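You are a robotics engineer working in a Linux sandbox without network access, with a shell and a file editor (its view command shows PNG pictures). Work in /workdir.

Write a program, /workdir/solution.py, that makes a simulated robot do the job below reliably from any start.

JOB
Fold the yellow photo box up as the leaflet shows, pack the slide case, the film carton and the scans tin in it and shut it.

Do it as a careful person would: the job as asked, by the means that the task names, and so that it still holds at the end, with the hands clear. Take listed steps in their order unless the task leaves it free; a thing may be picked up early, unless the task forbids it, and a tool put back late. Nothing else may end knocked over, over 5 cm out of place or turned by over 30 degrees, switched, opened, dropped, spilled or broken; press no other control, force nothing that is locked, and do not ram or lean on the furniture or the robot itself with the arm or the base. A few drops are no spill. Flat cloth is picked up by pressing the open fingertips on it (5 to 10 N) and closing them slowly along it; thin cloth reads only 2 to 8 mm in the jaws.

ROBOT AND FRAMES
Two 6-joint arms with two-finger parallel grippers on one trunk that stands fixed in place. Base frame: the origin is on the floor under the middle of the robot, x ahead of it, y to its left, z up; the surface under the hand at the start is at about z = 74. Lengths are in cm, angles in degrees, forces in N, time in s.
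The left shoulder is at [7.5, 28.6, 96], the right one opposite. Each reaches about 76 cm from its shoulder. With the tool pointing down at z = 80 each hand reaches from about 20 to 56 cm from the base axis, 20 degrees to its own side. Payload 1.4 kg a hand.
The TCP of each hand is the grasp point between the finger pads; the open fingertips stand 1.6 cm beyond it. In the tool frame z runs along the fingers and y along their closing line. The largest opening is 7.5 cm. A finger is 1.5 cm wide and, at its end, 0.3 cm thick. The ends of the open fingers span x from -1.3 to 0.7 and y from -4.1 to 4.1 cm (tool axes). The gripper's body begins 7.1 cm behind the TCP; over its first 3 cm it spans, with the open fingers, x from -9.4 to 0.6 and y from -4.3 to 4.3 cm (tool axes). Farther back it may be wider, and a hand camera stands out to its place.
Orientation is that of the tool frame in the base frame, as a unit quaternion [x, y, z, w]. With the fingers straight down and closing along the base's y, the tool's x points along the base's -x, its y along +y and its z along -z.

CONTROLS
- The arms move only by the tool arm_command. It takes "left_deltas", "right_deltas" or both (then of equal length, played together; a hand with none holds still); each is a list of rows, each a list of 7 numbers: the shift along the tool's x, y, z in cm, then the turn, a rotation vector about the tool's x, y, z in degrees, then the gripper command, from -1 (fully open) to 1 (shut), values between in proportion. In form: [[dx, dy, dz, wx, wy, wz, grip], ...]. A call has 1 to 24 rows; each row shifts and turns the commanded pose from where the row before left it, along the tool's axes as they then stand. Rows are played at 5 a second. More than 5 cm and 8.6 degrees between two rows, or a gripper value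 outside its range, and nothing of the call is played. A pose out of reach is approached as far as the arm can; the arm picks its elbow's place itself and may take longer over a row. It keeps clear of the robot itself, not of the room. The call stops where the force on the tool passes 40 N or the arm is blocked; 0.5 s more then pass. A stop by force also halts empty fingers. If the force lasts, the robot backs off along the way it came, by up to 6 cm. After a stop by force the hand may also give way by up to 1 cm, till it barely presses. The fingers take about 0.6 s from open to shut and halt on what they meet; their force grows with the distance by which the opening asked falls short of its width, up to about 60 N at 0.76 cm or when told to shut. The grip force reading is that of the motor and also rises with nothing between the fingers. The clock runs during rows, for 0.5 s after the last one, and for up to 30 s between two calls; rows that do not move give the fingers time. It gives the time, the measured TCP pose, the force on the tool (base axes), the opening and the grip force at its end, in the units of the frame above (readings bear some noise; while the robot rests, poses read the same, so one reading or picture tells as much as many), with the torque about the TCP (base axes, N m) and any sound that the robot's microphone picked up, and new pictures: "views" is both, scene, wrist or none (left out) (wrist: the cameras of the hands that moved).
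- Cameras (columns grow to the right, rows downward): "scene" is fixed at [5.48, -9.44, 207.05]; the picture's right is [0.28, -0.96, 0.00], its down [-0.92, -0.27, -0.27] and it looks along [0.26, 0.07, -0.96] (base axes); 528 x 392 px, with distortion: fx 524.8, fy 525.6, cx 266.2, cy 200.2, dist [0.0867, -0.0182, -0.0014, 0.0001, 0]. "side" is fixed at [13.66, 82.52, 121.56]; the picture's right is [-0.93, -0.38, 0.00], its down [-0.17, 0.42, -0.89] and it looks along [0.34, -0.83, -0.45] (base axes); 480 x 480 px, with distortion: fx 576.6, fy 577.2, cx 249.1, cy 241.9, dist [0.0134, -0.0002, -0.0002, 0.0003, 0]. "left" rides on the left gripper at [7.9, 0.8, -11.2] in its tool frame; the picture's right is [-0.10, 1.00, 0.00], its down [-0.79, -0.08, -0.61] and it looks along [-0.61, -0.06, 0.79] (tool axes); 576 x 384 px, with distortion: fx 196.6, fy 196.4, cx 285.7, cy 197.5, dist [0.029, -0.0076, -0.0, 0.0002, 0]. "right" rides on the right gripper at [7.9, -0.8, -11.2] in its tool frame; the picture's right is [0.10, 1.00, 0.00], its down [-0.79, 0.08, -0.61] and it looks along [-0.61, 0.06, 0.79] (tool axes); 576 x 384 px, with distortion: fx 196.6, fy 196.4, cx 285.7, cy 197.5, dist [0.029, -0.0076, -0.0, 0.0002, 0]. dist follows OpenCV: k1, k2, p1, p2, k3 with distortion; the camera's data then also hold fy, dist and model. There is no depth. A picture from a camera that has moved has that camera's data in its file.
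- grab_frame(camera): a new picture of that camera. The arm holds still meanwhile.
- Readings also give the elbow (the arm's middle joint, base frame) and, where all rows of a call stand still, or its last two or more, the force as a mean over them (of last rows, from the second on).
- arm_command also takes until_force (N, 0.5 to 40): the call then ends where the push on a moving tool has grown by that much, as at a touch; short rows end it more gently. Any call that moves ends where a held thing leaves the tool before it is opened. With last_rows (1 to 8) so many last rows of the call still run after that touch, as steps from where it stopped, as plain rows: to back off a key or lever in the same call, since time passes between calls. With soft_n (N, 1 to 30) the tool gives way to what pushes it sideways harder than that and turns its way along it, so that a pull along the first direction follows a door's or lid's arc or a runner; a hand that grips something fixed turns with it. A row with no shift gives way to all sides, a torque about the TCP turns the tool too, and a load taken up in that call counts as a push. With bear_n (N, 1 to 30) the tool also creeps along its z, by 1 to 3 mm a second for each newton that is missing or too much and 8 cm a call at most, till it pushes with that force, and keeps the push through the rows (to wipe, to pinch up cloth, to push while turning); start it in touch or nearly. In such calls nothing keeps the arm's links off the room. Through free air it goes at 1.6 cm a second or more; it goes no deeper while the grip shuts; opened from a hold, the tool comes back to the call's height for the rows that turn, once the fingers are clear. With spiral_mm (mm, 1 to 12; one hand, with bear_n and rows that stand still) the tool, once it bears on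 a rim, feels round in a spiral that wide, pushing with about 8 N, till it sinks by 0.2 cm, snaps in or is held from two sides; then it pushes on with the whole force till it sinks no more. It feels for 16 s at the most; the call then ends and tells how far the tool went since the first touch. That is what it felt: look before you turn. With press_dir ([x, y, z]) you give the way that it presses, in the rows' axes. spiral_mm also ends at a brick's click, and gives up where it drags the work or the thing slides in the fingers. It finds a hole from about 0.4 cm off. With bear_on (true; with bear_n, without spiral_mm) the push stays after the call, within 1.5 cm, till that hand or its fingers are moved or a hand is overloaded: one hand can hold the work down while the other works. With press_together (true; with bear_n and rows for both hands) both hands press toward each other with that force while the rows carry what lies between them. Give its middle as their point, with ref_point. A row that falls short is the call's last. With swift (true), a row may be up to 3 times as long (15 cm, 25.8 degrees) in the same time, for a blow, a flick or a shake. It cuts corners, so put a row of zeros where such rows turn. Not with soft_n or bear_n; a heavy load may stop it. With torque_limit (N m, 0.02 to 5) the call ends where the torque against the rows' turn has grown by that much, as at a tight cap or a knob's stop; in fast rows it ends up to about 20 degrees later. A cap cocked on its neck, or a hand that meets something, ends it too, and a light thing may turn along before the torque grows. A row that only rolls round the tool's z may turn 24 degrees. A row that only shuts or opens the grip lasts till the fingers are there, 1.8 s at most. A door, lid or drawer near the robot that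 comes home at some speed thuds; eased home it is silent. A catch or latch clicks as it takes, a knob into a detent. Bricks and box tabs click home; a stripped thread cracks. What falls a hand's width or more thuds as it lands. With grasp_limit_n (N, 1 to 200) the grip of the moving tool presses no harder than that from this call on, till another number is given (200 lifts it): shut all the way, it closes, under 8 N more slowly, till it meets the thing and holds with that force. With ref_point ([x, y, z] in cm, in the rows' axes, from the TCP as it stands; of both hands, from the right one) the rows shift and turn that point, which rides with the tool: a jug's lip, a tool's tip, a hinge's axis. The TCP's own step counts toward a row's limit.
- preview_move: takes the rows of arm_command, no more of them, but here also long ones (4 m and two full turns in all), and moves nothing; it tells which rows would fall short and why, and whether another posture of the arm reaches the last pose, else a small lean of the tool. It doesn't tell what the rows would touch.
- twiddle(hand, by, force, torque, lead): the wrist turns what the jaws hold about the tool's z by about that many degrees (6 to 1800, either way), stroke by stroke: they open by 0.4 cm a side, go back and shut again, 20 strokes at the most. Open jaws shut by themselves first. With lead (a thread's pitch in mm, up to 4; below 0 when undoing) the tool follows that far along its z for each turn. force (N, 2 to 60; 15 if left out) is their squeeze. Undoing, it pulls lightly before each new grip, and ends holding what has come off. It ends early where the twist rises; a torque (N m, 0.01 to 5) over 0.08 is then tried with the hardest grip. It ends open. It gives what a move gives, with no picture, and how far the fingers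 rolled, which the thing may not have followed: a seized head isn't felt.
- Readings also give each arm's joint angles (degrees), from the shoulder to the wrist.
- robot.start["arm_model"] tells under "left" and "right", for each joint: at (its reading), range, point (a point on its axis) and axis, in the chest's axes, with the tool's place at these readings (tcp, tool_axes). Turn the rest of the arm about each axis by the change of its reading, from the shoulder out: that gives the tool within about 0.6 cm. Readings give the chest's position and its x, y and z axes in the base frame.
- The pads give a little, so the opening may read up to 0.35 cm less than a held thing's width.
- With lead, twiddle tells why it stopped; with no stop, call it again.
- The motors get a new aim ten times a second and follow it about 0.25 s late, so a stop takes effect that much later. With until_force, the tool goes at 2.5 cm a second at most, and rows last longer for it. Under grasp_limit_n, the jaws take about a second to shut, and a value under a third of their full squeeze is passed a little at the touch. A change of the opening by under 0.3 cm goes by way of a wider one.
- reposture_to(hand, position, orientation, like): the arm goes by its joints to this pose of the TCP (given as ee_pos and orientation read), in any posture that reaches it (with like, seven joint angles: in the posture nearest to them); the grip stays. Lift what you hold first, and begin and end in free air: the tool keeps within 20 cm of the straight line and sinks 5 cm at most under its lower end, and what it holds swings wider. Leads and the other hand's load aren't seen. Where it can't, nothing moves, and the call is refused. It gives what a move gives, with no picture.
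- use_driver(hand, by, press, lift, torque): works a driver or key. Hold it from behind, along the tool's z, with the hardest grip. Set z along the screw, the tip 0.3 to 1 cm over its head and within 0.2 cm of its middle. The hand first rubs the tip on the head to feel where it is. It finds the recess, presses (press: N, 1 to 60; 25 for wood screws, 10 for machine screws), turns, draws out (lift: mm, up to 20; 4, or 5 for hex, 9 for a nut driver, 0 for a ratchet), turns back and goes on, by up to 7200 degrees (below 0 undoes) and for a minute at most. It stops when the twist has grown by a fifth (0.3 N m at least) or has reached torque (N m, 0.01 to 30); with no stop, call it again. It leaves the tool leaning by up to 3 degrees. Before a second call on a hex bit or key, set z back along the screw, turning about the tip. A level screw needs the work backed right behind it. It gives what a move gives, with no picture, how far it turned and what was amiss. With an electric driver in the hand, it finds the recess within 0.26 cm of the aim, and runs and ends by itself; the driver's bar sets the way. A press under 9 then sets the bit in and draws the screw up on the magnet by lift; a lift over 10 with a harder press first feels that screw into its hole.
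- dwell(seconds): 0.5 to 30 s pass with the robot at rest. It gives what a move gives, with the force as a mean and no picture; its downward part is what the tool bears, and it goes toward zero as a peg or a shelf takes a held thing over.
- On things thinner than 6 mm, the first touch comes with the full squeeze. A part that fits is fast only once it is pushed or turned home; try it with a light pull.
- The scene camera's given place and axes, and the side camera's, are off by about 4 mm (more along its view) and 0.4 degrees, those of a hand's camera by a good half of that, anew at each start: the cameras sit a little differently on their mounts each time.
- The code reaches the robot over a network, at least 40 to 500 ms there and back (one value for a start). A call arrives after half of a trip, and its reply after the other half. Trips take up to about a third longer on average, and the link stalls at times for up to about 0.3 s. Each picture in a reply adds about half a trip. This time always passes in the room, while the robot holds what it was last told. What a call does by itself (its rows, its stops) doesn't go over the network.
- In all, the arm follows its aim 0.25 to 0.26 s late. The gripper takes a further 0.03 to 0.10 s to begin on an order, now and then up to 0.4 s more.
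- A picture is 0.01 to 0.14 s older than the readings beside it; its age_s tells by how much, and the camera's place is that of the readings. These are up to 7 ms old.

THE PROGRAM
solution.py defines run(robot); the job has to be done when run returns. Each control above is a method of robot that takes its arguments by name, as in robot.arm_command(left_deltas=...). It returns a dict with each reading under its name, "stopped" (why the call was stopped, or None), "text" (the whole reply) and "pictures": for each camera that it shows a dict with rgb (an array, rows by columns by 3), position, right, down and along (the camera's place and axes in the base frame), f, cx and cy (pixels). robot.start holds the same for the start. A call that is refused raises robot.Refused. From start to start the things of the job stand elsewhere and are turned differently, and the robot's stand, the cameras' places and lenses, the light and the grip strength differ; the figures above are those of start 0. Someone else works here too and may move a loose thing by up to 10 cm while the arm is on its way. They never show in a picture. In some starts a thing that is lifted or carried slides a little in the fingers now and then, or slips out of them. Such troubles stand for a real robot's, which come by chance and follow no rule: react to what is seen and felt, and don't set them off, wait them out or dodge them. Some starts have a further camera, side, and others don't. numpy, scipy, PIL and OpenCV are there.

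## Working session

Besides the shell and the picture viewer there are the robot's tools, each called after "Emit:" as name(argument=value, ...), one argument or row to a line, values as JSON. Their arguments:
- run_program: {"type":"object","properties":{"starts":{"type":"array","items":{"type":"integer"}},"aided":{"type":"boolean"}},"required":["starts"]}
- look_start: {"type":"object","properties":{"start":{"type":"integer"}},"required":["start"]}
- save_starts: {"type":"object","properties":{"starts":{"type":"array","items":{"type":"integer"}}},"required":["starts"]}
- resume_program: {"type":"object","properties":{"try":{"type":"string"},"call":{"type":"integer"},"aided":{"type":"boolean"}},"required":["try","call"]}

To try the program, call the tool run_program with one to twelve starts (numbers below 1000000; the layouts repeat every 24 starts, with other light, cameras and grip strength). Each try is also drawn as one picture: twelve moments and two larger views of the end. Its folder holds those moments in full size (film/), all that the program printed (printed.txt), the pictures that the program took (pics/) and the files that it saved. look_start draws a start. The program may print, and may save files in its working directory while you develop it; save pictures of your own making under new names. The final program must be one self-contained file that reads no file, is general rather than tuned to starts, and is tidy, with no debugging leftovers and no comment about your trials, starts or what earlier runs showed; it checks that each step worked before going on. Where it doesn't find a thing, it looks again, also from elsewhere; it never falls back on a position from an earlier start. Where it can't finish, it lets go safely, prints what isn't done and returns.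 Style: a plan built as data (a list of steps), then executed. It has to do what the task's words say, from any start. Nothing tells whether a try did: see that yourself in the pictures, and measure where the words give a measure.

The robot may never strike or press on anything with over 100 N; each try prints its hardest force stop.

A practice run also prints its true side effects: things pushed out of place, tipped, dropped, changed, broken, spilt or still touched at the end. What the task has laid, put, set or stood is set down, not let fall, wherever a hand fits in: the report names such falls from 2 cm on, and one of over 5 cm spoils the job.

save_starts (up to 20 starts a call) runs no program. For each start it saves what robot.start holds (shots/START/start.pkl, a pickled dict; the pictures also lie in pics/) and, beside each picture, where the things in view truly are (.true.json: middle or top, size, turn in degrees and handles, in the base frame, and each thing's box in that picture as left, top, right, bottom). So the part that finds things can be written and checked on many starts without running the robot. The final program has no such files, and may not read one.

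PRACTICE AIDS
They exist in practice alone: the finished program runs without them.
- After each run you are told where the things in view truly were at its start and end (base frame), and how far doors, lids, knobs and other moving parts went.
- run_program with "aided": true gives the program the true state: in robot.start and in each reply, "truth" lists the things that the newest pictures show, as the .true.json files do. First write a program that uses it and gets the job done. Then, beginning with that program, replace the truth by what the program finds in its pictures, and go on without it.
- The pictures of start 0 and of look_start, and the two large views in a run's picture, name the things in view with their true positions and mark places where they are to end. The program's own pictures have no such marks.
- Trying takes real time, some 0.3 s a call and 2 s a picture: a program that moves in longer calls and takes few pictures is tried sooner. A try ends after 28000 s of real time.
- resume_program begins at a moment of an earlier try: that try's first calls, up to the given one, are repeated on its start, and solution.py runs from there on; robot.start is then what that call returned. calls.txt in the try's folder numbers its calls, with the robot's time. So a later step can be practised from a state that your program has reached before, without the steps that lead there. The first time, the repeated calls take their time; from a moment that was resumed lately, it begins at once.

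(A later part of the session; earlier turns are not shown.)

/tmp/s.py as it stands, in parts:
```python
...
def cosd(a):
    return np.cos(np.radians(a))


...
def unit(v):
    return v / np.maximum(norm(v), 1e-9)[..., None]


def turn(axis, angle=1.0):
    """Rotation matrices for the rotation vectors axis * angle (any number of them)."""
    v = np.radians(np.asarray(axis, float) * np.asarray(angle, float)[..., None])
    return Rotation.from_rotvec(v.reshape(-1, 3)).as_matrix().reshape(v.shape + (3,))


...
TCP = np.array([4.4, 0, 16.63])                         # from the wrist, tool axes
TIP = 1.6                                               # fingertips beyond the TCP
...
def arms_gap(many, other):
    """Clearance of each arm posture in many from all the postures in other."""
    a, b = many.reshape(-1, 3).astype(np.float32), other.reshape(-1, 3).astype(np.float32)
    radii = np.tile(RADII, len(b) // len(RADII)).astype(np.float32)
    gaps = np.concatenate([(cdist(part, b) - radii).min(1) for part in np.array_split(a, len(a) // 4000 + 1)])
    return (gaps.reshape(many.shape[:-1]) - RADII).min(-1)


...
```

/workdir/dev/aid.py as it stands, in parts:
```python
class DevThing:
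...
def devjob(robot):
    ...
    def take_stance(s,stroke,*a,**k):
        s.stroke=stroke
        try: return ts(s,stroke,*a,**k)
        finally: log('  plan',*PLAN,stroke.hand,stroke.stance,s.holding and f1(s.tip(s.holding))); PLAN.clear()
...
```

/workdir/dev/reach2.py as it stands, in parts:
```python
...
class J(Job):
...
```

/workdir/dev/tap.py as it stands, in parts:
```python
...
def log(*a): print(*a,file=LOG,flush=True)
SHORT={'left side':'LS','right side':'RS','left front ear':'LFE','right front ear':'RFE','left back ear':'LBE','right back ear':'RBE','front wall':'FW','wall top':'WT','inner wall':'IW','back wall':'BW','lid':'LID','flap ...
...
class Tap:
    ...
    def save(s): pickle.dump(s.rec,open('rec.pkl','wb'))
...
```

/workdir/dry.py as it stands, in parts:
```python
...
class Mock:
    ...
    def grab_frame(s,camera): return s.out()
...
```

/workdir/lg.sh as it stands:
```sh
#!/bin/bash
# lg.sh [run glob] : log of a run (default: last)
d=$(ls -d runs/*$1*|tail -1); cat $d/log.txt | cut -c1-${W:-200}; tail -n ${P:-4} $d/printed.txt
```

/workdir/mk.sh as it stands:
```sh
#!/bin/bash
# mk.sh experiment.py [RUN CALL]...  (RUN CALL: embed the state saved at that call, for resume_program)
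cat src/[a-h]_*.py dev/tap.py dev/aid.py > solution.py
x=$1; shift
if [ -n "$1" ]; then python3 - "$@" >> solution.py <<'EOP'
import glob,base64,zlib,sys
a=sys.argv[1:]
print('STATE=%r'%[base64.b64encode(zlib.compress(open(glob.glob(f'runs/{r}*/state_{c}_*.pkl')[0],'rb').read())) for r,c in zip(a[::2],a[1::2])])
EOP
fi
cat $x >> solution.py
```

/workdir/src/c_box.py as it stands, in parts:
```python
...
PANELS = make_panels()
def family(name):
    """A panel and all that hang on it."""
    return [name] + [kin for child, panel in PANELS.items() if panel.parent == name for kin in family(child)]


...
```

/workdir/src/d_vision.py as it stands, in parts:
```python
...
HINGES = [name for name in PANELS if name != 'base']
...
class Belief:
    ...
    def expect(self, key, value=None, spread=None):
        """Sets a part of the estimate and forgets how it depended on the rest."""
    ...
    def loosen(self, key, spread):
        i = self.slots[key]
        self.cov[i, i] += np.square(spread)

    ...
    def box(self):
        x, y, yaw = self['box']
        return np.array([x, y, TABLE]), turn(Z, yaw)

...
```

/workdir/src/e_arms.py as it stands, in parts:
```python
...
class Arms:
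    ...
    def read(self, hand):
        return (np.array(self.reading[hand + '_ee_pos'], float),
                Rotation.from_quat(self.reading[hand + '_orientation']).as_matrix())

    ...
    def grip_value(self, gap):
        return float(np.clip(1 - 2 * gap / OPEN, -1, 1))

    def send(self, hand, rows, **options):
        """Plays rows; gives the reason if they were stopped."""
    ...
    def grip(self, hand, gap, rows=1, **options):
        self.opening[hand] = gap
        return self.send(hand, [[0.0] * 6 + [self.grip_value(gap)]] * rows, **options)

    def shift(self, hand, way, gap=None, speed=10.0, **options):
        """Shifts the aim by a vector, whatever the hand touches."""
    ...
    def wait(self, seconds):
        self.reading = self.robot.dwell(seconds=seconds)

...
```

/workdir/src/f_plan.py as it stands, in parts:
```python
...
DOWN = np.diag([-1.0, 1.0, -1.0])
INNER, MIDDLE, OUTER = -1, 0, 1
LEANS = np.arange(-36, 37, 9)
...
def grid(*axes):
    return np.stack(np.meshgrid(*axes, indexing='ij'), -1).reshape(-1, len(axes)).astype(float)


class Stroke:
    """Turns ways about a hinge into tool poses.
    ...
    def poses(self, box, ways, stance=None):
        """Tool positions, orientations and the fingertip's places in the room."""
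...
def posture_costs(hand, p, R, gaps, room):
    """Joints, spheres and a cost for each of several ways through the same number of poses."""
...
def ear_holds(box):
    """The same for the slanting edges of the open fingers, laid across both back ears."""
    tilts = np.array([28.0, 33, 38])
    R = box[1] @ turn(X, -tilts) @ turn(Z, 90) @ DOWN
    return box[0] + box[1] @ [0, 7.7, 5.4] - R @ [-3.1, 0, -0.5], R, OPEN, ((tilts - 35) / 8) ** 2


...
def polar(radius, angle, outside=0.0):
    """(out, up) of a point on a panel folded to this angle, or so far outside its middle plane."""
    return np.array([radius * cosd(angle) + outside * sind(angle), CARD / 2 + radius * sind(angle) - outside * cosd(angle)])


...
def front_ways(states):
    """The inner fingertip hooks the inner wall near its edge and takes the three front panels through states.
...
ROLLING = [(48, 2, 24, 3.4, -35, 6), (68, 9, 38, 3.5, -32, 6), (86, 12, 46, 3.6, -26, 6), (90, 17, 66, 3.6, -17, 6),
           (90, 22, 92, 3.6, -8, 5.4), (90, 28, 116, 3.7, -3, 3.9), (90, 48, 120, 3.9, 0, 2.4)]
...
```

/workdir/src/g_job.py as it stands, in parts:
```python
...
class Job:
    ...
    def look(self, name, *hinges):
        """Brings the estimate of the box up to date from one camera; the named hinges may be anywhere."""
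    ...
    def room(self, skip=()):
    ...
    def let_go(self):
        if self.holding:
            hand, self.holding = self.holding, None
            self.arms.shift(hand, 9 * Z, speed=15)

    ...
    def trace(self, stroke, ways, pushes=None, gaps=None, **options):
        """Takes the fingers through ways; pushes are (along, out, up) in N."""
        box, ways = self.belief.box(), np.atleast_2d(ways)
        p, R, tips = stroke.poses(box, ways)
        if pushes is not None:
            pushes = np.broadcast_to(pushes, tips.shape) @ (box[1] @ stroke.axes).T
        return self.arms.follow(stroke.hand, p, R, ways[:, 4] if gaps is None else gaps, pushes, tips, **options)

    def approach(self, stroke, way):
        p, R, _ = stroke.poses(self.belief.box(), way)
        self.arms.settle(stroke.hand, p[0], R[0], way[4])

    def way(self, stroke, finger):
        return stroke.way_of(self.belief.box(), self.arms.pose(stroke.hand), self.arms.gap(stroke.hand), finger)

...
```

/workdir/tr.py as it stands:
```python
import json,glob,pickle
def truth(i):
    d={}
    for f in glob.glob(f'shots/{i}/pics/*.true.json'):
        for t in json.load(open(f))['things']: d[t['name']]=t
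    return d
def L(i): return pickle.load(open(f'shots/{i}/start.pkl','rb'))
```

```bash
cd /workdir && cat > dev/ang.py <<'E'
def ang(tap,tag=''):
    T=tap.T; f,w,i=[T[n]['now'] for n in ('front wall','wall top','inner wall')]
    e=polar(5.32,f)+polar(.67,f+w)+polar(5.39,f+w+i)-2*polar(0,0)
    log('      ',tag,f'FW {f:.1f} WT {w:.1f} IW {i:.1f} tab y {-7.65-e[0]:.2f} z {e[1]:.2f}',*[f"{SHORT[n]} {T[n]['now']:.1f}" for n in ('left front ear','right front ear','left side','right side')])
E
sed -i 's#dev/tap.py dev/aid.py#dev/tap.py dev/aid.py dev/ang.py#' mk.sh
cat > dev/x3.py <<'E'
def run(robot):
    tap,job=devjob(robot); self=job; A=job.arms
    stroke, (ways, pushes) = Stroke(PANELS['front wall'].hinge, PANELS['front wall'].out), front_ways(ROLLING)
    before = ways[0] + [[0, 2.5, 3, 0, 0, 0], [0, 2, 0, 0, 0, 0]]
    skip = family('front wall') + ['left front ear', 'right front ear']
    self.take_stance(stroke, np.vstack([before, ways]), grid([-1.5, 0, 1.5], LEANS, [-8, 0, 8], [0, 180]), skip, ear_holds(self.belief.box()))
    self.approach(stroke, before[1])
    self.trace(stroke, ways[:6], pushes[:6], speed=4); ang(tap)
    h=stroke.hand
    self.trace(stroke,[0,.3,2.9,0,2.6,OUTER],speed=4,grasp_limit_n=20); ang(tap,'2.6')
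    self.let_go(); ang(tap,'let go')
    for g,z in ((2.2,2.5),(1.8,2.2),(1.4,1.9),(1.0,1.6)):
        self.trace(stroke,[0,.2,z,0,g,OUTER],speed=2,rest=2); ang(tap,f'gap {g}')
    A.grip(h, 0.0, rows=4); ang(tap,'squeezed')
    w=self.way(stroke,INNER); r=12
    self.trace(stroke,[w[0],w[1],w[2]-.25,r,1.6,INNER],[0,0,-8],gaps=0.0,spin=10,rest=2); ang(tap,f'roll {r}')
    A.grip(h, 2.2, rows=3); ang(tap,'open')
    self.trace(stroke,[[0,-.3,2.5,6,4,MIDDLE],[0,-.3,7,0,4,MIDDLE]]); ang(tap,'up')
    self.trace(stroke,[0,-.55,7,0,0,MIDDLE],rest=2); self.approach(stroke,np.array([0,-.55,6.4,0,0,MIDDLE]))
    for F in (5,10,16,24):
        self.trace(stroke,[0,-.55,5.6,0,0,MIDDLE],[0,0,-F],speed=2,rest=2); ang(tap,f'press {F}')
    A.shift(h,4*Z); ang(tap,'up')
    tap.save()
E
./mk.sh dev/x3.py 038_start21 183
```

```text
(no output)
```

Emit:
resume_program(
  try="038_start21",
  call=183,
  aided=true,
)

```text
start 21: the program ran to its end; ended at 391 s after 30 calls; force stops 0; side effects: none; picture: runs/040_start21/film.png
truly, at the start (base frame, cm): yellow photo box middle [35.6, 9.2, 74.1], turned 19.0 degrees; slide case middle [28.1, -32.3, 75.1], turned -27.0 degrees; yellow photo box inside top [35.5, 9.4, 74.3], turned 19.0 degrees; film carton middle [49.0, -25.3, 75.9], turned -38.0 degrees; scans tin middle [33.6, -20.2, 74.9], turned 90.0 degrees; yellow photo box left side middle [24.9, 5.6, 74.1], turned to -0.0 degrees (shut 90.0, open 0.0); yellow photo box left front ear middle [28.2, -4.1, 74.1], turned to -0.0 degrees (shut 90.0, open 0.0); yellow photo box front wall middle [38.9, -0.5, 74.1], turned to -0.0 degrees (shut 90.0, open 0.0); yellow photo box left back ear middle [21.6, 15.3, 74.1], turned to 0.0 degrees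 (shut 90.0, open 0.0); yellow photo box wall top middle [39.9, -3.3, 74.1], turned to -0.0 degrees (shut 90.0, open 0.0); yellow photo box inner wall middle [40.9, -6.1, 74.1], turned to -0.0 degrees (shut 90.0, open 0.0); yellow photo box back wall middle [32.2, 19.0, 74.1], turned to -0.0 degrees (shut 90.0, open 0.0); yellow photo box right side middle [46.3, 12.9, 74.1], turned to -0.0 degrees (shut 90.0, open 0.0); yellow photo box right front ear middle [49.6, 3.2, 74.1], turned to -0.0 degrees (shut 90.0, open 0.0); yellow photo box left lid wing middle [19.3, 25.3, 74.1], turned to 0.0 degrees (shut 90.0, open 0.0); yellow photo box lid middle [29.1, 28.3, 74.1], turned to 0.0 degrees (shut 90.0, open 0.0)
truly, at the end (base frame, cm): yellow photo box middle [38.4, 7.0, 74.2], turned 0.0 degrees; slide case middle [28.1, -32.3, 75.1], turned -27.0 degrees; yellow photo box inside top [38.4, 7.2, 74.3], turned 0.0 degrees; film carton middle [49.0, -25.3, 75.9], turned -38.0 degrees; scans tin middle [33.6, -20.2, 74.9], turned 90.0 degrees; yellow photo box wall top middle [38.3, -0.3, 79.6], turned to 72.7 degrees (shut 90.0, open 0.0); yellow photo box inner wall middle [38.3, 0.1, 77.0], turned to 106.2 degrees (shut 90.0, open 0.0); yellow photo box front wall middle [38.3, -0.6, 76.8], turned to 89.7 degrees (shut 90.0, open 0.0); yellow photo box right front ear middle [44.1, -0.3, 76.9], turned to 89.6 degrees (shut 90.0, open 0.0); yellow photo box left front ear middle [32.5, -0.3, 76.9], turned to 89.6 degrees (shut 90.0, open 0.0); yellow photo box left back ear middle [32.6, 14.2, 76.9], turned to 94.5 degrees (shut 90.0, open 0.0); yellow photo box right back ear middle [44.2, 14.6, 76.9], turned to 85.6 degrees (shut 90.0, open 0.0); yellow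 photo box right side middle [47.1, 7.0, 76.8], turned to 88.6 degrees (shut 90.0, open 0.0); yellow photo box left side middle [29.6, 7.1, 76.8], turned to 88.5 degrees (shut 90.0, open 0.0); yellow photo box back wall middle [38.4, 17.4, 74.2], turned to -0.0 degrees (shut 90.0, open 0.0); yellow photo box lid middle [38.5, 27.2, 74.1], turned to 0.0 degrees (shut 90.0, open 0.0)
truly, parts that move: yellow photo box left side turns from 90 (shut) to 0 (open) degrees: -0 at the start, -0 to 92 on the way, 88.5 at the end; yellow photo box left front ear turns from 90 (shut) to 0 (open) degrees: -0 at the start, -0 to 90.6 on the way, 89.6 at the end; yellow photo box front wall turns from 90 (shut) to 0 (open) degrees: -0 at the start, -0 to 90.5 on the way, 89.7 at the end; yellow photo box left back ear turns from 90 (shut) to 0 (open) degrees: 0 at the start, 0 to 117.5 on the way, 94.5 at the end; yellow photo box wall top turns from 90 (shut) to 0 (open) degrees: -0 at the start, -0 to 74.8 on the way, 72.7 at the end; yellow photo box inner wall turns from 90 (shut) to 0 (open) degrees: -0 at the start, -0 to 109 on the way, 106.2 at the end; yellow photo box back wall turns from 90 (shut) to 0 (open) degrees: -0 at the start, -0.6 to 0.3 on the way, -0 at the end; yellow photo box right side turns from 90 (shut) to 0 (open) degrees: -0 at the start, -0 to 92 on the way, 88.6 at the end
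```

```bash
cd /workdir; ./lg.sh | tail -n +10
```

```text
195 r a0.0 I[7.5 7.7] O[12.4 4.3] r-35 F[0.4 0.8 1.7] g6.0 LBE=117 RBE=114
196 r a-0.2 I[-2.9 3.3] O[1.0 3.1] r-3 F[2.9 -0.1 3.5] g3.9 RBE=116 FW=90 WT=67 IW=66
        FW 90.3 WT 67.3 IW 66.4 tab y -3.13 z 1.97 LFE 90.5 RFE 95.1 LS 91.6 RS 91.6
197 r a-0.1 I[-2.3 3.1] O[0.3 3.1] r0 F[2.5 3.1 3.2] g2.6 4N LBE=118 WT=68 IW=80
       2.6 FW 90.2 WT 68.1 IW 80.1 tab y -4.18 z 1.11 LFE 90.5 RFE 94.6 LS 91.6 RS 91.6
198 l [0.30 2.57 11.00] F[0.3 0.6 -1.3] g7.5 LS=88 RS=88 LFE=91 RFE=93 LBE=95 RBE=86
       let go FW 90.1 WT 68.1 IW 80.5 tab y -4.22 z 1.10 LFE 90.6 RFE 92.6 LS 88.1 RS 88.3
199 r a-0.1 I[-1.9 2.9] O[0.2 2.9] r0 F[2.3 2.4 -0.1] g2.2 !stopped in row 3 (right hand): the held thing left the tool; the commanded pose is now the measured one LFE=90 RFE=90 FW=89 WT=73 IW=86 B=38
       gap 2.2 FW 89.2 WT 73.0 IW 85.7 tab y -5.06 z 0.67 LFE 90.5 RFE 90.5 LS 88.0 RS 88.0
200 r a-0.0 I[-1.7 2.4] O[0.1 2.4] r0 F[2.0 1.4 -0.5] g1.8 2N !stopped in row 5 (right hand): the held thing left the tool; the commanded pose is now the measured one WT=75 IW=92 B=38.0,6.2,-1
       gap 1.8 FW 88.8 WT 74.8 IW 91.9 tab y -5.77 z 0.42 LFE 89.5 RFE 89.5 LS 88.2 RS 88.2
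201 r a-0.0 I[-1.6 2.4] O[0.1 2.4] r-1 F[0.1 0.4 0.7] g1.7 2N !stopped in row 4 (right hand): the held thing left the tool; the commanded pose is now the measured one WT=71 IW=97
       gap 1.4 FW 88.9 WT 70.6 IW 97.1 tab y -5.88 z 0.45 LFE 89.5 RFE 89.5 LS 88.1 RS 88.2
202 r a-0.1 I[-1.4 2.4] O[-0.1 2.4] r-1 F[0.9 1.1 0.6] g1.3 2N !stopped in row 4 (right hand): the held thing left the tool; the commanded pose is now the measured one LBE=94 FW=90 WT=68 IW=106 B=38.1
       gap 1.0 FW 89.5 WT 67.7 IW 105.8 tab y -6.42 z 0.36 LFE 89.6 RFE 89.6 LS 88.2 RS 88.2
203 r a-0.1 I[-1.3 2.4] O[-0.4 2.4] r-1 F[-1.2 -0.9 1.3] g0.9 19N WT=71 IW=109 BW=-1 B=38.1,6.6,-1
       squeezed FW 89.9 WT 71.1 IW 109.0 tab y -7.03 z 0.28 LFE 89.6 RFE 89.6 LS 88.4 RS 88.4
204 r a-0.3 I[-2.1 2.1] O[-1.0 2.3] r9 F[1.0 3.3 10.7] g1.2 23N WT=74 IW=106 BW=0 B=38.3,7.6,0
       roll 12 FW 90.5 WT 74.1 IW 106.1 tab y -7.02 z 0.24 LFE 90.0 RFE 90.0 LS 88.5 RS 88.5
205 r a-0.7 I[-1.9 1.5] O[0.3 1.9] r12 F[0.8 0.2 1.7] g2.2 RS=89 WT=73 B=38.4,7.1,0
       open FW 89.8 WT 72.9 IW 106.0 tab y -6.91 z 0.27 LFE 89.6 RFE 89.6 LS 88.5 RS 88.6
206 r a0.1 I[-2.1 6.6] O[2.0 6.7] r0 F[-3.6 -3.1 -0.7] g4.0 B=38.4,7.0,0
       up FW 89.8 WT 72.7 IW 106.2 tab y -6.91 z 0.27 LFE 89.6 RFE 89.6 LS 88.5 RS 88.6
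207 r a0.0 I[-1.5 6.9] O[0.4 6.9] r0 F[3.6 2.7 -0.9] g1.9 
208 r a0.1 I[-0.5 6.4] O[-0.5 6.4] r0 F[-0.1 -0.4 1.1] g0.0 25N 
209 r a-0.3 I[-0.5 5.2] O[-0.5 5.2] r0 F[-0.7 0.4 1.4] g0.0 25N 
       press 5 FW 89.8 WT 72.7 IW 106.2 tab y -6.91 z 0.27 LFE 89.6 RFE 89.6 LS 88.5 RS 88.6
210 r a-0.2 I[-0.4 4.9] O[-0.4 4.9] r1 F[1.0 0.9 0.4] g0.0 25N 
       press 10 FW 89.7 WT 72.7 IW 106.2 tab y -6.91 z 0.27 LFE 89.6 RFE 89.6 LS 88.5 RS 88.6
211 r a-0.6 I[-0.2 4.5] O[-0.2 4.5] r1 F[3.0 3.1 0.1] g0.0 24N 
       press 16 FW 89.7 WT 72.7 IW 106.2 tab y -6.91 z 0.27 LFE 89.6 RFE 89.6 LS 88.5 RS 88.6
212 r a-0.9 I[-0.0 4.0] O[-0.0 4.0] r2 F[4.2 2.9 0.2] g0.0 25N 
       press 24 FW 89.7 WT 72.7 IW 106.2 tab y -6.91 z 0.27 LFE 89.6 RFE 89.6 LS 88.5 RS 88.6
213 r a-1.2 I[-0.2 7.3] O[-0.2 7.3] r2 F[-3.3 -2.2 -1.0] g0.0 25N 
       up FW 89.7 WT 72.7 IW 106.2 tab y -6.91 z 0.27 LFE 89.6 RFE 89.6 LS 88.5 RS 88.6
```

```bash
cd /workdir && cat > dev/x3.py <<'E'
def run(robot):
    tap,job=devjob(robot); self=job; A=job.arms
    stroke, (ways, pushes) = Stroke(PANELS['front wall'].hinge, PANELS['front wall'].out), front_ways(ROLLING)
    before = ways[0] + [[0, 2.5, 3, 0, 0, 0], [0, 2, 0, 0, 0, 0]]
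    skip = family('front wall') + ['left front ear', 'right front ear']
    self.take_stance(stroke, np.vstack([before, ways]), grid([-1.5, 0, 1.5], LEANS, [-8, 0, 8], [0, 180]), skip, ear_holds(self.belief.box()))
    self.approach(stroke, before[1])
    self.trace(stroke, ways[:6], pushes[:6], speed=4); ang(tap)
    h=stroke.hand
    self.trace(stroke,[[0,.6,2.6,0,3.0,OUTER],[0,.2,2.0,0,2.2,OUTER]],speed=4,grasp_limit_n=20); ang(tap,'2.2')
    self.let_go(); ang(tap,'let go')
    A.grip(h, 0.0, rows=4); ang(tap,'squeezed')
    w=self.way(stroke,INNER); r=14
    self.trace(stroke,[w[0],w[1],w[2]-.25,r,1.6,INNER],[0,0,-10],gaps=0.0,spin=10,rest=2); ang(tap,f'roll {r}')
    A.grip(h, 2.4, rows=3); ang(tap,'open')
    w=self.way(stroke,MIDDLE)
    self.trace(stroke,[[0,w[1],2.5,8,4,MIDDLE],[0,w[1],8,0,4,MIDDLE]],rest=1); ang(tap,'up')
    self.belief.loosen('box',[.5,1,2])
    for n,a in (('front wall',90),('wall top',73),('inner wall',106),('left side',88),('right side',88),('left front ear',90),('right front ear',90)): self.belief.expect(n,a,1)
    self.look(h)
    self.trace(stroke,[0,-.55,7,0,0,MIDDLE],rest=2); self.approach(stroke,np.array([0,-.55,6.4,0,0,MIDDLE]))
    for F in (5,10,16,22,28):
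        self.trace(stroke,[0,-.55,5.6,0,0,MIDDLE],[0,0,-F],speed=2,rest=2); ang(tap,f'press {F}')
    A.wait(5); ang(tap,'wait')
    A.shift(h,4*Z); ang(tap,'up')
    A.wait(10); ang(tap,'wait')
    tap.grab_frame(camera='right')
    tap.save()
E
./mk.sh dev/x3.py 038_start21 183
```

```text
(no output)
```

Emit:
resume_program(
  try="038_start21",
  call=183,
  aided=true,
)

```text
start 21: the program crashed; ended at 378 s after 21 calls; force stops 0; side effects: lab box front is still touched; lab box inner is still touched; picture: runs/041_start21/film.png
truly, at the start (base frame, cm): yellow photo box middle [35.6, 9.2, 74.1], turned 19.0 degrees; slide case middle [28.1, -32.3, 75.1], turned -27.0 degrees; yellow photo box inside top [35.5, 9.4, 74.3], turned 19.0 degrees; film carton middle [49.0, -25.3, 75.9], turned -38.0 degrees; scans tin middle [33.6, -20.2, 74.9], turned 90.0 degrees; yellow photo box left side middle [24.9, 5.6, 74.1], turned to -0.0 degrees (shut 90.0, open 0.0); yellow photo box left front ear middle [28.2, -4.1, 74.1], turned to -0.0 degrees (shut 90.0, open 0.0); yellow photo box front wall middle [38.9, -0.5, 74.1], turned to -0.0 degrees (shut 90.0, open 0.0); yellow photo box left back ear middle [21.6, 15.3, 74.1], turned to 0.0 degrees (shut 90.0, open 0.0); yellow photo box wall top middle [39.9, -3.3, 74.1], turned to -0.0 degrees (shut 90.0, open 0.0); yellow photo box inner wall middle [40.9, -6.1, 74.1], turned to -0.0 degrees (shut 90.0, open 0.0); yellow photo box back wall middle [32.2, 19.0, 74.1], turned to -0.0 degrees (shut 90.0, open 0.0); yellow photo box right side middle [46.3, 12.9, 74.1], turned to -0.0 degrees (shut 90.0, open 0.0); yellow photo box right front ear middle [49.6, 3.2, 74.1],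 turned to -0.0 degrees (shut 90.0, open 0.0); yellow photo box left lid wing middle [19.3, 25.3, 74.1], turned to 0.0 degrees (shut 90.0, open 0.0); yellow photo box lid middle [29.1, 28.3, 74.1], turned to 0.0 degrees (shut 90.0, open 0.0)
truly, at the end (base frame, cm): yellow photo box middle [38.0, 5.3, 79.8], turned 0.0 degrees; slide case middle [28.1, -32.3, 75.1], turned -27.0 degrees; yellow photo box inside top [38.0, 5.5, 80.0], turned 0.0 degrees; film carton middle [49.0, -25.3, 75.9], turned -38.0 degrees; scans tin middle [33.6, -20.2, 74.9], turned 90.0 degrees; yellow photo box inner wall middle [37.6, -0.1, 84.1], turned to 93.0 degrees (shut 90.0, open 0.0); yellow photo box front wall middle [37.7, -2.3, 83.1], turned to 86.7 degrees (shut 90.0, open 0.0); yellow photo box wall top middle [37.5, -1.9, 86.0], turned to 47.1 degrees (shut 90.0, open 0.0); yellow photo box right front ear middle [43.5, -1.8, 83.6], turned to 89.4 degrees (shut 90.0, open 0.0); yellow photo box left front ear middle [31.9, -1.8, 82.7], turned to 89.3 degrees (shut 90.0, open 0.0); yellow photo box right back ear middle [43.6, 13.1, 82.4], turned to 85.6 degrees (shut 90.0, open 0.0); yellow photo box left back ear middle [31.9, 12.6, 81.5], turned to 94.4 degrees (shut 90.0, open 0.0); yellow photo box back wall middle [38.0, 15.6, 78.9], turned to -1.5 degrees (shut 90.0, open 0.0); yellow photo box right side middle [46.5, 5.6, 83.2], turned to 87.6 degrees (shut 90.0, open 0.0); yellow photo box left side middle [29.0, 5.5, 81.8], turned to 87.4 degrees (shut 90.0, open 0.0); yellow photo box lid middle [38.1, 25.3, 77.8], turned to -0.4 degrees (shut 90.0, open 0.0)
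truly, parts that move: yellow photo box left side turns from 90 (shut) to 0 (open) degrees: -0 at the start, -0 to 92 on the way, 87.4 at the end; yellow photo box left front ear turns from 90 (shut) to 0 (open) degrees: -0 at the start, -0 to 90.6 on the way, 89.3 at the end; yellow photo box front wall turns from 90 (shut) to 0 (open) degrees: -0 at the start, -0 to 90.5 on the way, 86.7 at the end; yellow photo box left back ear turns from 90 (shut) to 0 (open) degrees: 0 at the start, 0 to 117.9 on the way, 94.4 at the end; yellow photo box wall top turns from 90 (shut) to 0 (open) degrees: -0 at the start, -0 to 70.8 on the way, 47.1 at the end; yellow photo box inner wall turns from 90 (shut) to 0 (open) degrees: -0 at the start, -0 to 111.5 on the way, 93 at the end; yellow photo box back wall turns from 90 (shut) to 0 (open) degrees: -0 at the start, -1.5 to 0.1 on the way, -1.5 at the end; yellow photo box right side turns from 90 (shut) to 0 (open) degrees: -0 at the start, -0 to 92 on the way, 87.6 at the end
Traceback (most recent call last):
  File "solution.py", line 1325, in run
    self.look(h)
    ~~~~~~~~~^^^
  File "solution.py", line 1271, in look
    B=s.belief; pickle.dump((B.__dict__,hs,{h:(s.arms.joints(h),s.arms.gap(h)) for h in HANDS},name),open(f'prior_{s.robot.n+1}.pkl','wb')); b0=B['box'].copy(); a0=B.angles(); v=lk(s,name,*hs); T=s.robot.T; a=B.angles()
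                                                                                                                                                                                  ~~^^^^^^^^^^^^
  File "solution.py", line 909, in look
    raise Failed('the box is not where it was')
<run_path>.Failed: the box is not where it was
```

```bash
cd /workdir; ./lg.sh | tail -n +10
```

```text
195 r a-0.1 I[7.6 7.6] O[12.5 4.2] r-35 F[-0.2 -0.0 1.7] g6.0 RBE=115 B=38.0,5.8,-1
196 r a-0.0 I[7.4 7.6] O[12.3 4.2] r-35 F[2.7 -0.2 1.4] g6.0 
197 r a-0.0 I[-2.8 3.5] O[1.1 3.2] r-4 F[3.3 0.5 4.3] g3.9 LBE=118 RBE=116 FW=90 WT=68 IW=65
        FW 90.1 WT 68.4 IW 65.0 tab y -3.11 z 1.99 LFE 90.4 RFE 95.1 LS 91.6 RS 91.6
198 r a0.1 I[-1.9 2.4] O[0.3 2.4] r0 F[-1.5 -0.2 5.0] g2.2 RFE=93 RBE=117 WT=69 IW=90
       2.2 FW 90.0 WT 69.1 IW 90.3 tab y -5.13 z 0.65 LFE 90.4 RFE 92.8 LS 91.6 RS 91.6
199 l [0.37 2.43 10.90] F[0.9 -0.3 -1.5] g7.5 LS=88 RS=88 LFE=91 RFE=92 LBE=95 RBE=86 IW=91 B=38.0,5.9,-1
       let go FW 90.0 WT 69.1 IW 91.1 tab y -5.20 z 0.62 LFE 90.6 RFE 91.5 LS 88.1 RS 88.2
200 r a0.1 I[-1.3 2.2] O[-0.4 2.2] r0 F[-4.1 -1.6 6.9] g0.9 17N LFE=90 RFE=90 WT=68 IW=112 B=38.0,6.5,-1
       squeezed FW 90.1 WT 68.5 IW 111.5 tab y -7.03 z 0.31 LFE 89.7 RFE 89.7 LS 88.3 RS 88.3
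201 r a-0.1 I[-2.6 2.0] O[-1.4 2.2] r10 F[-0.1 4.5 10.6] g1.2 24N WT=71 IW=109 B=38.2,8.0,0
       roll 14 FW 90.5 WT 70.8 IW 109.3 tab y -7.03 z 0.28 LFE 90.0 RFE 90.0 LS 88.4 RS 88.4
202 r a-0.5 I[-2.4 1.3] O[-0.1 1.8] r13 F[4.0 4.4 3.1] g2.4 WT=65 IW=107 B=38.3,7.3,0
       open FW 89.5 WT 65.1 IW 107.0 tab y -6.30 z 0.41 LFE 89.7 RFE 89.6 LS 87.9 RS 88.0
203 r a0.0 I[-3.2 7.8] O[0.9 7.8] r0 F[-1.9 -2.2 -1.5] g4.0 3N LS=87 LFE=89 RFE=89 LBE=94 FW=87 WT=47 IW=93 BW=-2 B=38.0,5.3,0,z79.8,t7
       up FW 86.7 WT 47.1 IW 93.0 tab y -3.80 z 2.00 LFE 89.3 RFE 89.4 LS 87.4 RS 87.6
                                                                                                                                                                                  ~~^^^^^^^^^^^^
  File "solution.py", line 909, in look
    raise Failed('the box is not where it was')
<run_path>.Failed: the box is not where it was
```

```bash
cd /workdir && cat dry.py | head -70; cat dev/reach2.py
```

```text
# kinematic dry run of solution.py: dry.py START (pictures are the start's, fits are skipped)
import sys,os,runpy,copy
from tr import *
src=open('solution.py').read(); i=int(sys.argv[1]); st=L(i); st['truth']=list(truth(i).values()); TR=truth(i)
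os.makedirs('/tmp/dry',exist_ok=True); os.chdir('/tmp/dry'); exec(src)
class Mock:
    Refused=RuntimeError
    def __init__(s): s.start=st; s.s={k:v for k,v in st.items()}; s.s['text']=''; s.s['stopped']=None
    def out(s): return dict(s.s)
    def arm_command(s,left_deltas=None,right_deltas=None,**k):
        for h,rows in (('left',left_deltas),('right',right_deltas)):
            if not rows: continue
            assert len(rows)<=24
            p=np.array(s.s[h+'_ee_pos']);R=Rotation.from_quat(s.s[h+'_orientation']).as_matrix()
            for r in rows:
                assert norm(np.array(r[:3]))<=5 and norm(np.array(r[3:6]))<=8.6 and abs(r[6])<=1 and all(type(v)==float for v in r),r
                p=p+R@r[:3];R=R@turn(r[3:6])
            s.reposture_to(h,p,Rotation.from_matrix(R).as_quat()); s.s[h+'_finger_gap']=max((1-r[6])*3.75,5 if k.get('grasp_limit_n')==14 else 0); s.s['time_s']+=.5+.2*len(rows)
        return s.out()
    def reposture_to(s,hand,position,orientation):
        s.s[hand+'_ee_pos']=list(position); s.s[hand+'_orientation']=list(orientation); return s.out()
    def grab_frame(s,camera): return s.out()
    def dwell(s,seconds): return s.out()
def fit(s,v,h=()): s.seen={}; return 1
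Belief.fit=fit; AID=False; Job.look=lambda s,n,*h:[s.belief.expect(k,s.belief[k][0]+(15 if s.belief[k][0]>60 and 'wall' not in k and 'ear' not in k else 0)) for k in h]; dump=lambda *a:0
try: run(Mock()); print('dry ok'); os.system('grep -E "plan|==|Error|Failed" log.txt | cut -c1-100 | tail -%s'%(sys.argv[2] if len(sys.argv)>2 else 2))
except Exception as e:
    import traceback; print(open('log.txt').read()[-300:]); print(''.join(traceback.format_exc().splitlines(True)[-12:]))
import sys; sys.path[:0]=['dev','.']
import glob,time
for f in sorted(glob.glob('src/[a-h]_*.py')): exec(open(f).read())
np.set_printoptions(suppress=True,precision=1,linewidth=200)
class Stop(Exception): pass
_ch=choose; LAST=[]
def choose(*a,**k):
    r=_ch(*a,**k); LAST.append(r); return r
class J(Job):
    def __init__(s,place,leaf=62):
        from tr import L
        s.belief=Belief(L(0)); s.belief.expect('box',place); s.things={}; s.leaflet=(leaf,12,0); s.holding=None
    def hold(s,*a): raise Stop
    def make_way(s,*a): raise Stop
OPS=[(('fold','left side',80),84),(('fold','right side',80),84),(('fold','inner wall',14),20)]+[(('tuck',f'{a} {b} ear'),88) for b in ('back','front') for a in ('left','right')]+[(('roll_front',),None)]+[(('fold',n,86),86) for n in ('left wing','right wing','flap')]+[(('raise_back',),55),(('shut',),0)]
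def costs(place,ops=range(99),leaf=62):
    j=J(place,leaf); out=[]
    for i,(op,res) in enumerate(OPS):
        if i in ops:
            try: getattr(j,op[0])(*op[1:])
            except (Stop,Failed): r=LAST[-1]; out.append('%4.1f%s'%(r[0],r[1][0]) if r[1] else '  -  ')
        else: out.append('     ')
        if op[0]=='raise_back': j.belief.expect('back wall',res)
        elif res: j.belief.expect(op[1],res)
        else:
            for n in ('front wall','wall top','inner wall','left side','right side'): j.belief.expect(n,90)
    return out
if __name__=='__main__':
    print('              LS    RS    IW    LBE   RBE   LFE   RFE   FW    LW    RW    FLAP  BACK  SHUT')
    for place in eval(sys.argv[1]):
        t=time.time(); print('%12s'%','.join(map(str,place)),*costs(place,*[eval(a) for a in sys.argv[2:]]),'%.0fs'%(time.time()-t),flush=True)
```

```bash
cd /workdir && cat > dev/top.py <<'E'
exec(open('dev/reach2.py').read().split("if __name__")[0])
def top_holds(box):
    x, inward, along, twist = grid([-6,-4.5,-3,3,4.5,6], [5, 15, 25], [-24,-12,0,12,24], [60,90,120,240,270,300]).T
    R = box[1] @ turn(X, -inward) @ turn(Y, along) @ turn(Z, twist) @ DOWN
    p = box[0] + np.c_[x, 0*x-6.9, 0*x+5.7] @ box[1].T - R @ (TIP*Z)
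    slant = np.degrees(np.arccos(unit(R @ (TCP + TIP * Z)) @ -Z))
    top_holds.o=np.c_[x,inward,along,twist,slant]
    return p,R,0.0,(slant/26)**2+(along/24)**2+(x/8)**2+cosd(twist)**2
for place in ((38,5,0),(38,-2,0),(36,8,0),(40,5,0)):
    j=J(place)
    for n,a in dict(OPS_=0).items(): pass
    for n in HINGES:
        if 'side' in n or 'ear' in n: j.belief.expect(n,90)
    j.belief.expect('front wall',45); j.belief.expect('inner wall',23)
    box=j.belief.box(); room=j.room(family('front wall')+['left front ear','right front ear']); 
    stroke,(ways,_)=Stroke(PANELS['front wall'].hinge, PANELS['front wall'].out), front_ways(ROLLING)
    H=top_holds(box); print(place)
    for shift in (-3,-1.5,0):
      for lean in (-9,0,9,18):
        st=np.array([[shift,lean,0,180]]); p,R,_=stroke.poses(box,ways,st); sp,c=posture_costs('right',p,R,ways[:,4],room)
        if not np.isfinite(c[0]): print(shift,lean,'-'); continue
        sph,cost=posture_costs('left',H[0][:,None],H[1][:,None],0.0,room); cost+=H[3]; ok=np.isfinite(cost)
        gap=np.full(len(cost),-9.); gap[ok]=arms_gap(sph[ok,0],sp[0,-1]); tot=cost+np.where(gap>1.5,np.maximum(4-gap,0)**2/2,np.inf); i=tot.argmin()
        print(shift,lean,'roll cost %.1f'%c[0],'press %.1f gap %.1f'%(tot[i],gap[i]),top_holds.o[i])
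E
python3 dev/top.py
```

```text
(38, 5, 0)
-3 -9 -
-3 0 roll cost 1.6 press inf gap -1.8 [ -6.    5.  -24.   60.   23.9]
-3 9 roll cost 0.1 press inf gap -1.5 [ -6.    5.  -24.   60.   23.9]
-3 18 roll cost 0.0 press inf gap -1.4 [ -6.    5.  -24.   60.   23.9]
-1.5 -9 roll cost 2.0 press 5.3 gap 1.7 [ -3.   25.  -12.   60.   37.1]
-1.5 0 roll cost 0.1 press 7.8 gap 1.6 [ -3.   25.  -24.   60.   40.3]
-1.5 9 roll cost 0.0 press 7.8 gap 1.6 [ -3.   25.  -24.   60.   40.3]
-1.5 18 roll cost 0.0 press inf gap -0.8 [ -6.    5.  -24.   60.   23.9]
0 -9 roll cost 0.3 press 5.6 gap 1.7 [ -4.5  25.  -12.   60.   37.1]
0 0 roll cost 0.0 press 8.8 gap 1.6 [ -4.5  25.  -24.   60.   40.3]
0 9 roll cost 0.0 press 8.8 gap 1.6 [ -4.5  25.  -24.   60.   40.3]
0 18 roll cost 0.0 press inf gap -2.2 [ -6.    5.  -24.   60.   23.9]
(38, -2, 0)
-3 -9 -
-3 0 roll cost 1.6 press inf gap -9.0 [ -6.    5.  -24.   60.   23.9]
-3 9 roll cost 0.1 press inf gap -9.0 [ -6.    5.  -24.   60.   23.9]
-3 18 roll cost 0.0 press inf gap -9.0 [ -6.    5.  -24.   60.   23.9]
-1.5 -9 roll cost 2.0 press 6.3 gap 1.5 [-4.5 25.   0.  60.  37.3]
-1.5 0 roll cost 0.1 press inf gap -9.0 [ -6.    5.  -24.   60.   23.9]
-1.5 9 roll cost 0.0 press inf gap -9.0 [ -6.    5.  -24.   60.   23.9]
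-1.5 18 roll cost 0.0 press inf gap -9.0 [ -6.    5.  -24.   60.   23.9]
0 -9 roll cost 0.3 press 7.1 gap 1.5 [-6.  25.   0.  60.  37.3]
0 0 roll cost 0.0 press inf gap -9.0 [ -6.    5.  -24.   60.   23.9]
0 9 roll cost 0.0 press inf gap -9.0 [ -6.    5.  -24.   60.   23.9]
0 18 roll cost 0.0 press inf gap -9.0 [ -6.    5.  -24.   60.   23.9]
(36, 8, 0)
-3 -9 -
-3 0 roll cost 1.6 press inf gap -1.8 [ -6.    5.  -24.   60.   23.9]
-3 9 roll cost 0.1 press inf gap -1.5 [ -6.    5.  -24.   60.   23.9]
-3 18 roll cost 0.0 press inf gap -1.4 [ -6.    5.  -24.   60.   23.9]
-1.5 -9 roll cost 2.0 press 5.3 gap 1.7 [ -3.   25.  -12.   60.   37.1]
-1.5 0 roll cost 0.1 press 7.3 gap 1.6 [ -3.   25.  -24.   60.   40.3]
-1.5 9 roll cost 0.0 press 7.3 gap 1.6 [ -3.   25.  -24.   60.   40.3]
-1.5 18 roll cost 0.0 press inf gap -0.8 [ -6.    5.  -24.   60.   23.9]
0 -9 roll cost 0.3 press 5.5 gap 1.7 [ -4.5  25.  -12.   60.   37.1]
0 0 roll cost 0.0 press 8.1 gap 1.6 [ -4.5  25.  -24.   60.   40.3]
0 9 roll cost 0.0 press 8.1 gap 1.6 [ -4.5  25.  -24.   60.   40.3]
0 18 roll cost 0.0 press inf gap -2.1 [ -6.    5.  -24.   60.   23.9]
(40, 5, 0)
-3 -9 -
-3 0 roll cost 1.6 press inf gap -1.8 [ -6.    5.  -24.   60.   23.9]
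-3 9 roll cost 0.1 press inf gap -1.5 [ -6.    5.  -24.   60.   23.9]
-3 18 roll cost 0.0 press inf gap -1.4 [ -6.    5.  -24.   60.   23.9]
-1.5 -9 roll cost 2.3 press 5.3 gap 1.7 [ -3.   25.  -12.   60.   37.1]
-1.5 0 roll cost 0.1 press 7.2 gap 1.6 [ -3.   25.  -24.   60.   40.3]
-1.5 9 roll cost 0.0 press 7.2 gap 1.6 [ -3.   25.  -24.   60.   40.3]
-1.5 18 roll cost 0.0 press inf gap -1.1 [ -6.    5.  -24.   60.   23.9]
0 -9 roll cost 0.3 press 5.5 gap 1.7 [ -4.5  25.  -12.   60.   37.1]
0 0 roll cost 0.0 press 7.8 gap 1.6 [ -4.5  25.  -24.   60.   40.3]
0 9 roll cost 0.0 press 7.8 gap 1.6 [ -4.5  25.  -24.   60.   40.3]
0 18 roll cost 0.0 press inf gap -2.3 [ -6.    5.  -24.   60.   23.9]
```

```bash
cd /workdir && cat > dev/x3.py <<'E'
def run(robot):
    tap,job=devjob(robot); self=job; A=job.arms
    stroke, (ways, pushes) = Stroke(PANELS['front wall'].hinge, PANELS['front wall'].out), front_ways(ROLLING)
    before = ways[0] + [[0, 2.5, 3, 0, 0, 0], [0, 2, 0, 0, 0, 0]]
    skip = family('front wall') + ['left front ear', 'right front ear']
    self.take_stance(stroke, np.vstack([before, ways]), grid([-1.5, 0, 1.5], LEANS, [-8, 0, 8], [0, 180]), skip, ear_holds(self.belief.box()))
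    self.approach(stroke, before[1])
    self.trace(stroke, ways[:5], pushes[:5], speed=4); ang(tap)
    h=stroke.hand
    self.trace(stroke,[0,-3.5,4.2,-5,4.2,INNER],[0,1,-4],speed=4,grasp_limit_n=20); ang(tap,'4.2')
    self.let_go(); ang(tap,'let go')
    for o,z,g in ((-3.5,3.0,3.7),(-3.1,2.05,3.2),(-2.3,1.2,2.4)):
        for _ in range(3):
            if not self.trace(stroke,[0,o,z,0,g,INNER],[0,0,-3],speed=3): break
        ang(tap,f'gap {g}')
    self.trace(stroke,[0,-.3,1.3,0,2.4,MIDDLE],gaps=0.0,rest=4); ang(tap,'squeezed')
    A.shift(h,-.4*Z); ang(tap,'down')
    A.send(h,[[0.0]*6+[A.grip_value(g)] for g in np.linspace(.4,1.8,10)]); A.opening[h]=1.8; ang(tap,'open')
    A.grip(h,6.0,rows=3); ang(tap,'open')
    w=self.way(stroke,MIDDLE)
    self.trace(stroke,[0,w[1],8,0,6,MIDDLE],rest=1); ang(tap,'up')
    self.belief.loosen('box',[.5,1,2])
    for n,a in (('front wall',90),('wall top',73),('inner wall',106),('left side',88),('right side',88),('left front ear',90),('right front ear',90)): self.belief.expect(n,a,1)
    self.look(h)
    self.trace(stroke,[0,-.55,7,0,0,MIDDLE],rest=2); self.approach(stroke,np.array([0,-.55,6.4,0,0,MIDDLE]))
    for F in (5,10,16,22,28):
        self.trace(stroke,[0,-.55,5.6,0,0,MIDDLE],[0,0,-F],speed=2,rest=2); ang(tap,f'press {F}')
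    A.wait(5); ang(tap,'wait')
    A.shift(h,4*Z); ang(tap,'up')
    A.wait(10); ang(tap,'wait')
    tap.grab_frame(camera='right')
    tap.save()
E
./mk.sh dev/x3.py 038_start21 183
```

```text
(no output)
```

Emit:
resume_program(
  try="038_start21",
  call=183,
  aided=true,
)

```text
start 21: the program ran to its end; ended at 410 s after 36 calls; force stops 0; side effects: lab box inner is still touched; picture: runs/042_start21/film.png
truly, at the start (base frame, cm): yellow photo box middle [35.6, 9.2, 74.1], turned 19.0 degrees; slide case middle [28.1, -32.3, 75.1], turned -27.0 degrees; yellow photo box inside top [35.5, 9.4, 74.3], turned 19.0 degrees; film carton middle [49.0, -25.3, 75.9], turned -38.0 degrees; scans tin middle [33.6, -20.2, 74.9], turned 90.0 degrees; yellow photo box left side middle [24.9, 5.6, 74.1], turned to -0.0 degrees (shut 90.0, open 0.0); yellow photo box left front ear middle [28.2, -4.1, 74.1], turned to -0.0 degrees (shut 90.0, open 0.0); yellow photo box front wall middle [38.9, -0.5, 74.1], turned to -0.0 degrees (shut 90.0, open 0.0); yellow photo box left back ear middle [21.6, 15.3, 74.1], turned to 0.0 degrees (shut 90.0, open 0.0); yellow photo box wall top middle [39.9, -3.3, 74.1], turned to -0.0 degrees (shut 90.0, open 0.0); yellow photo box inner wall middle [40.9, -6.1, 74.1], turned to -0.0 degrees (shut 90.0, open 0.0); yellow photo box back wall middle [32.2, 19.0, 74.1], turned to -0.0 degrees (shut 90.0, open 0.0); yellow photo box right side middle [46.3, 12.9, 74.1], turned to -0.0 degrees (shut 90.0, open 0.0); yellow photo box right front ear middle [49.6, 3.2, 74.1], turned to -0.0 degrees (shut 90.0, open 0.0); yellow photo box left lid wing middle [19.3, 25.3, 74.1], turned to 0.0 degrees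 (shut 90.0, open 0.0); yellow photo box lid middle [29.1, 28.3, 74.1], turned to 0.0 degrees (shut 90.0, open 0.0)
truly, at the end (base frame, cm): yellow photo box middle [39.6, 9.7, 75.5], turned 1.0 degrees; slide case middle [28.1, -32.3, 75.1], turned -27.0 degrees; yellow photo box inside top [39.6, 9.9, 75.7], turned 1.0 degrees; film carton middle [49.0, -25.3, 75.9], turned -38.0 degrees; scans tin middle [33.6, -20.2, 74.9], turned 90.0 degrees; yellow photo box inner wall middle [39.7, -3.4, 80.5], turned to 43.8 degrees (shut 90.0, open 0.0); yellow photo box wall top middle [39.8, -3.3, 77.6], turned to 32.3 degrees (shut 90.0, open 0.0); yellow photo box front wall middle [39.8, -0.5, 76.6], turned to 12.7 degrees (shut 90.0, open 0.0); yellow photo box right front ear middle [45.5, 2.6, 78.9], turned to 88.8 degrees (shut 90.0, open 0.0); yellow photo box left front ear middle [33.5, 2.3, 78.7], turned to 88.0 degrees (shut 90.0, open 0.0); yellow photo box left side middle [30.5, 9.6, 77.9], turned to 81.7 degrees (shut 90.0, open 0.0); yellow photo box left back ear middle [33.3, 16.8, 78.0], turned to 94.0 degrees (shut 90.0, open 0.0); yellow photo box right side middle [48.3, 10.0, 78.5], turned to 87.4 degrees (shut 90.0, open 0.0); yellow photo box right back ear middle [45.2, 17.5, 78.1], turned to 85.2 degrees (shut 90.0, open 0.0); yellow photo box back wall middle [39.4, 20.0, 75.1], turned to 0.4 degrees (shut 90.0, open 0.0); yellow photo box lid middle [39.2, 29.8, 74.7], turned to 0.6 degrees (shut 90.0, open 0.0)
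truly, parts that move: yellow photo box left side turns from 90 (shut) to 0 (open) degrees: -0 at the start, -0 to 92 on the way, 81.7 at the end; yellow photo box left front ear turns from 90 (shut) to 0 (open) degrees: -0 at the start, -0 to 92.9 on the way, 88 at the end; yellow photo box front wall turns from 90 (shut) to 0 (open) degrees: -0 at the start, -0 to 90.5 on the way, 12.7 at the end; yellow photo box left back ear turns from 90 (shut) to 0 (open) degrees: 0 at the start, 0 to 118.1 on the way, 94 at the end; yellow photo box wall top turns from 90 (shut) to 0 (open) degrees: -0 at the start, -0 to 86.7 on the way, 32.3 at the end; yellow photo box inner wall turns from 90 (shut) to 0 (open) degrees: -0 at the start, -0 to 109.3 on the way, 43.8 at the end; yellow photo box back wall turns from 90 (shut) to 0 (open) degrees: -0 at the start, -0.7 to 0.4 on the way, 0.4 at the end; yellow photo box right side turns from 90 (shut) to 0 (open) degrees: -0 at the start, -0 to 92 on the way, 87.4 at the end
```

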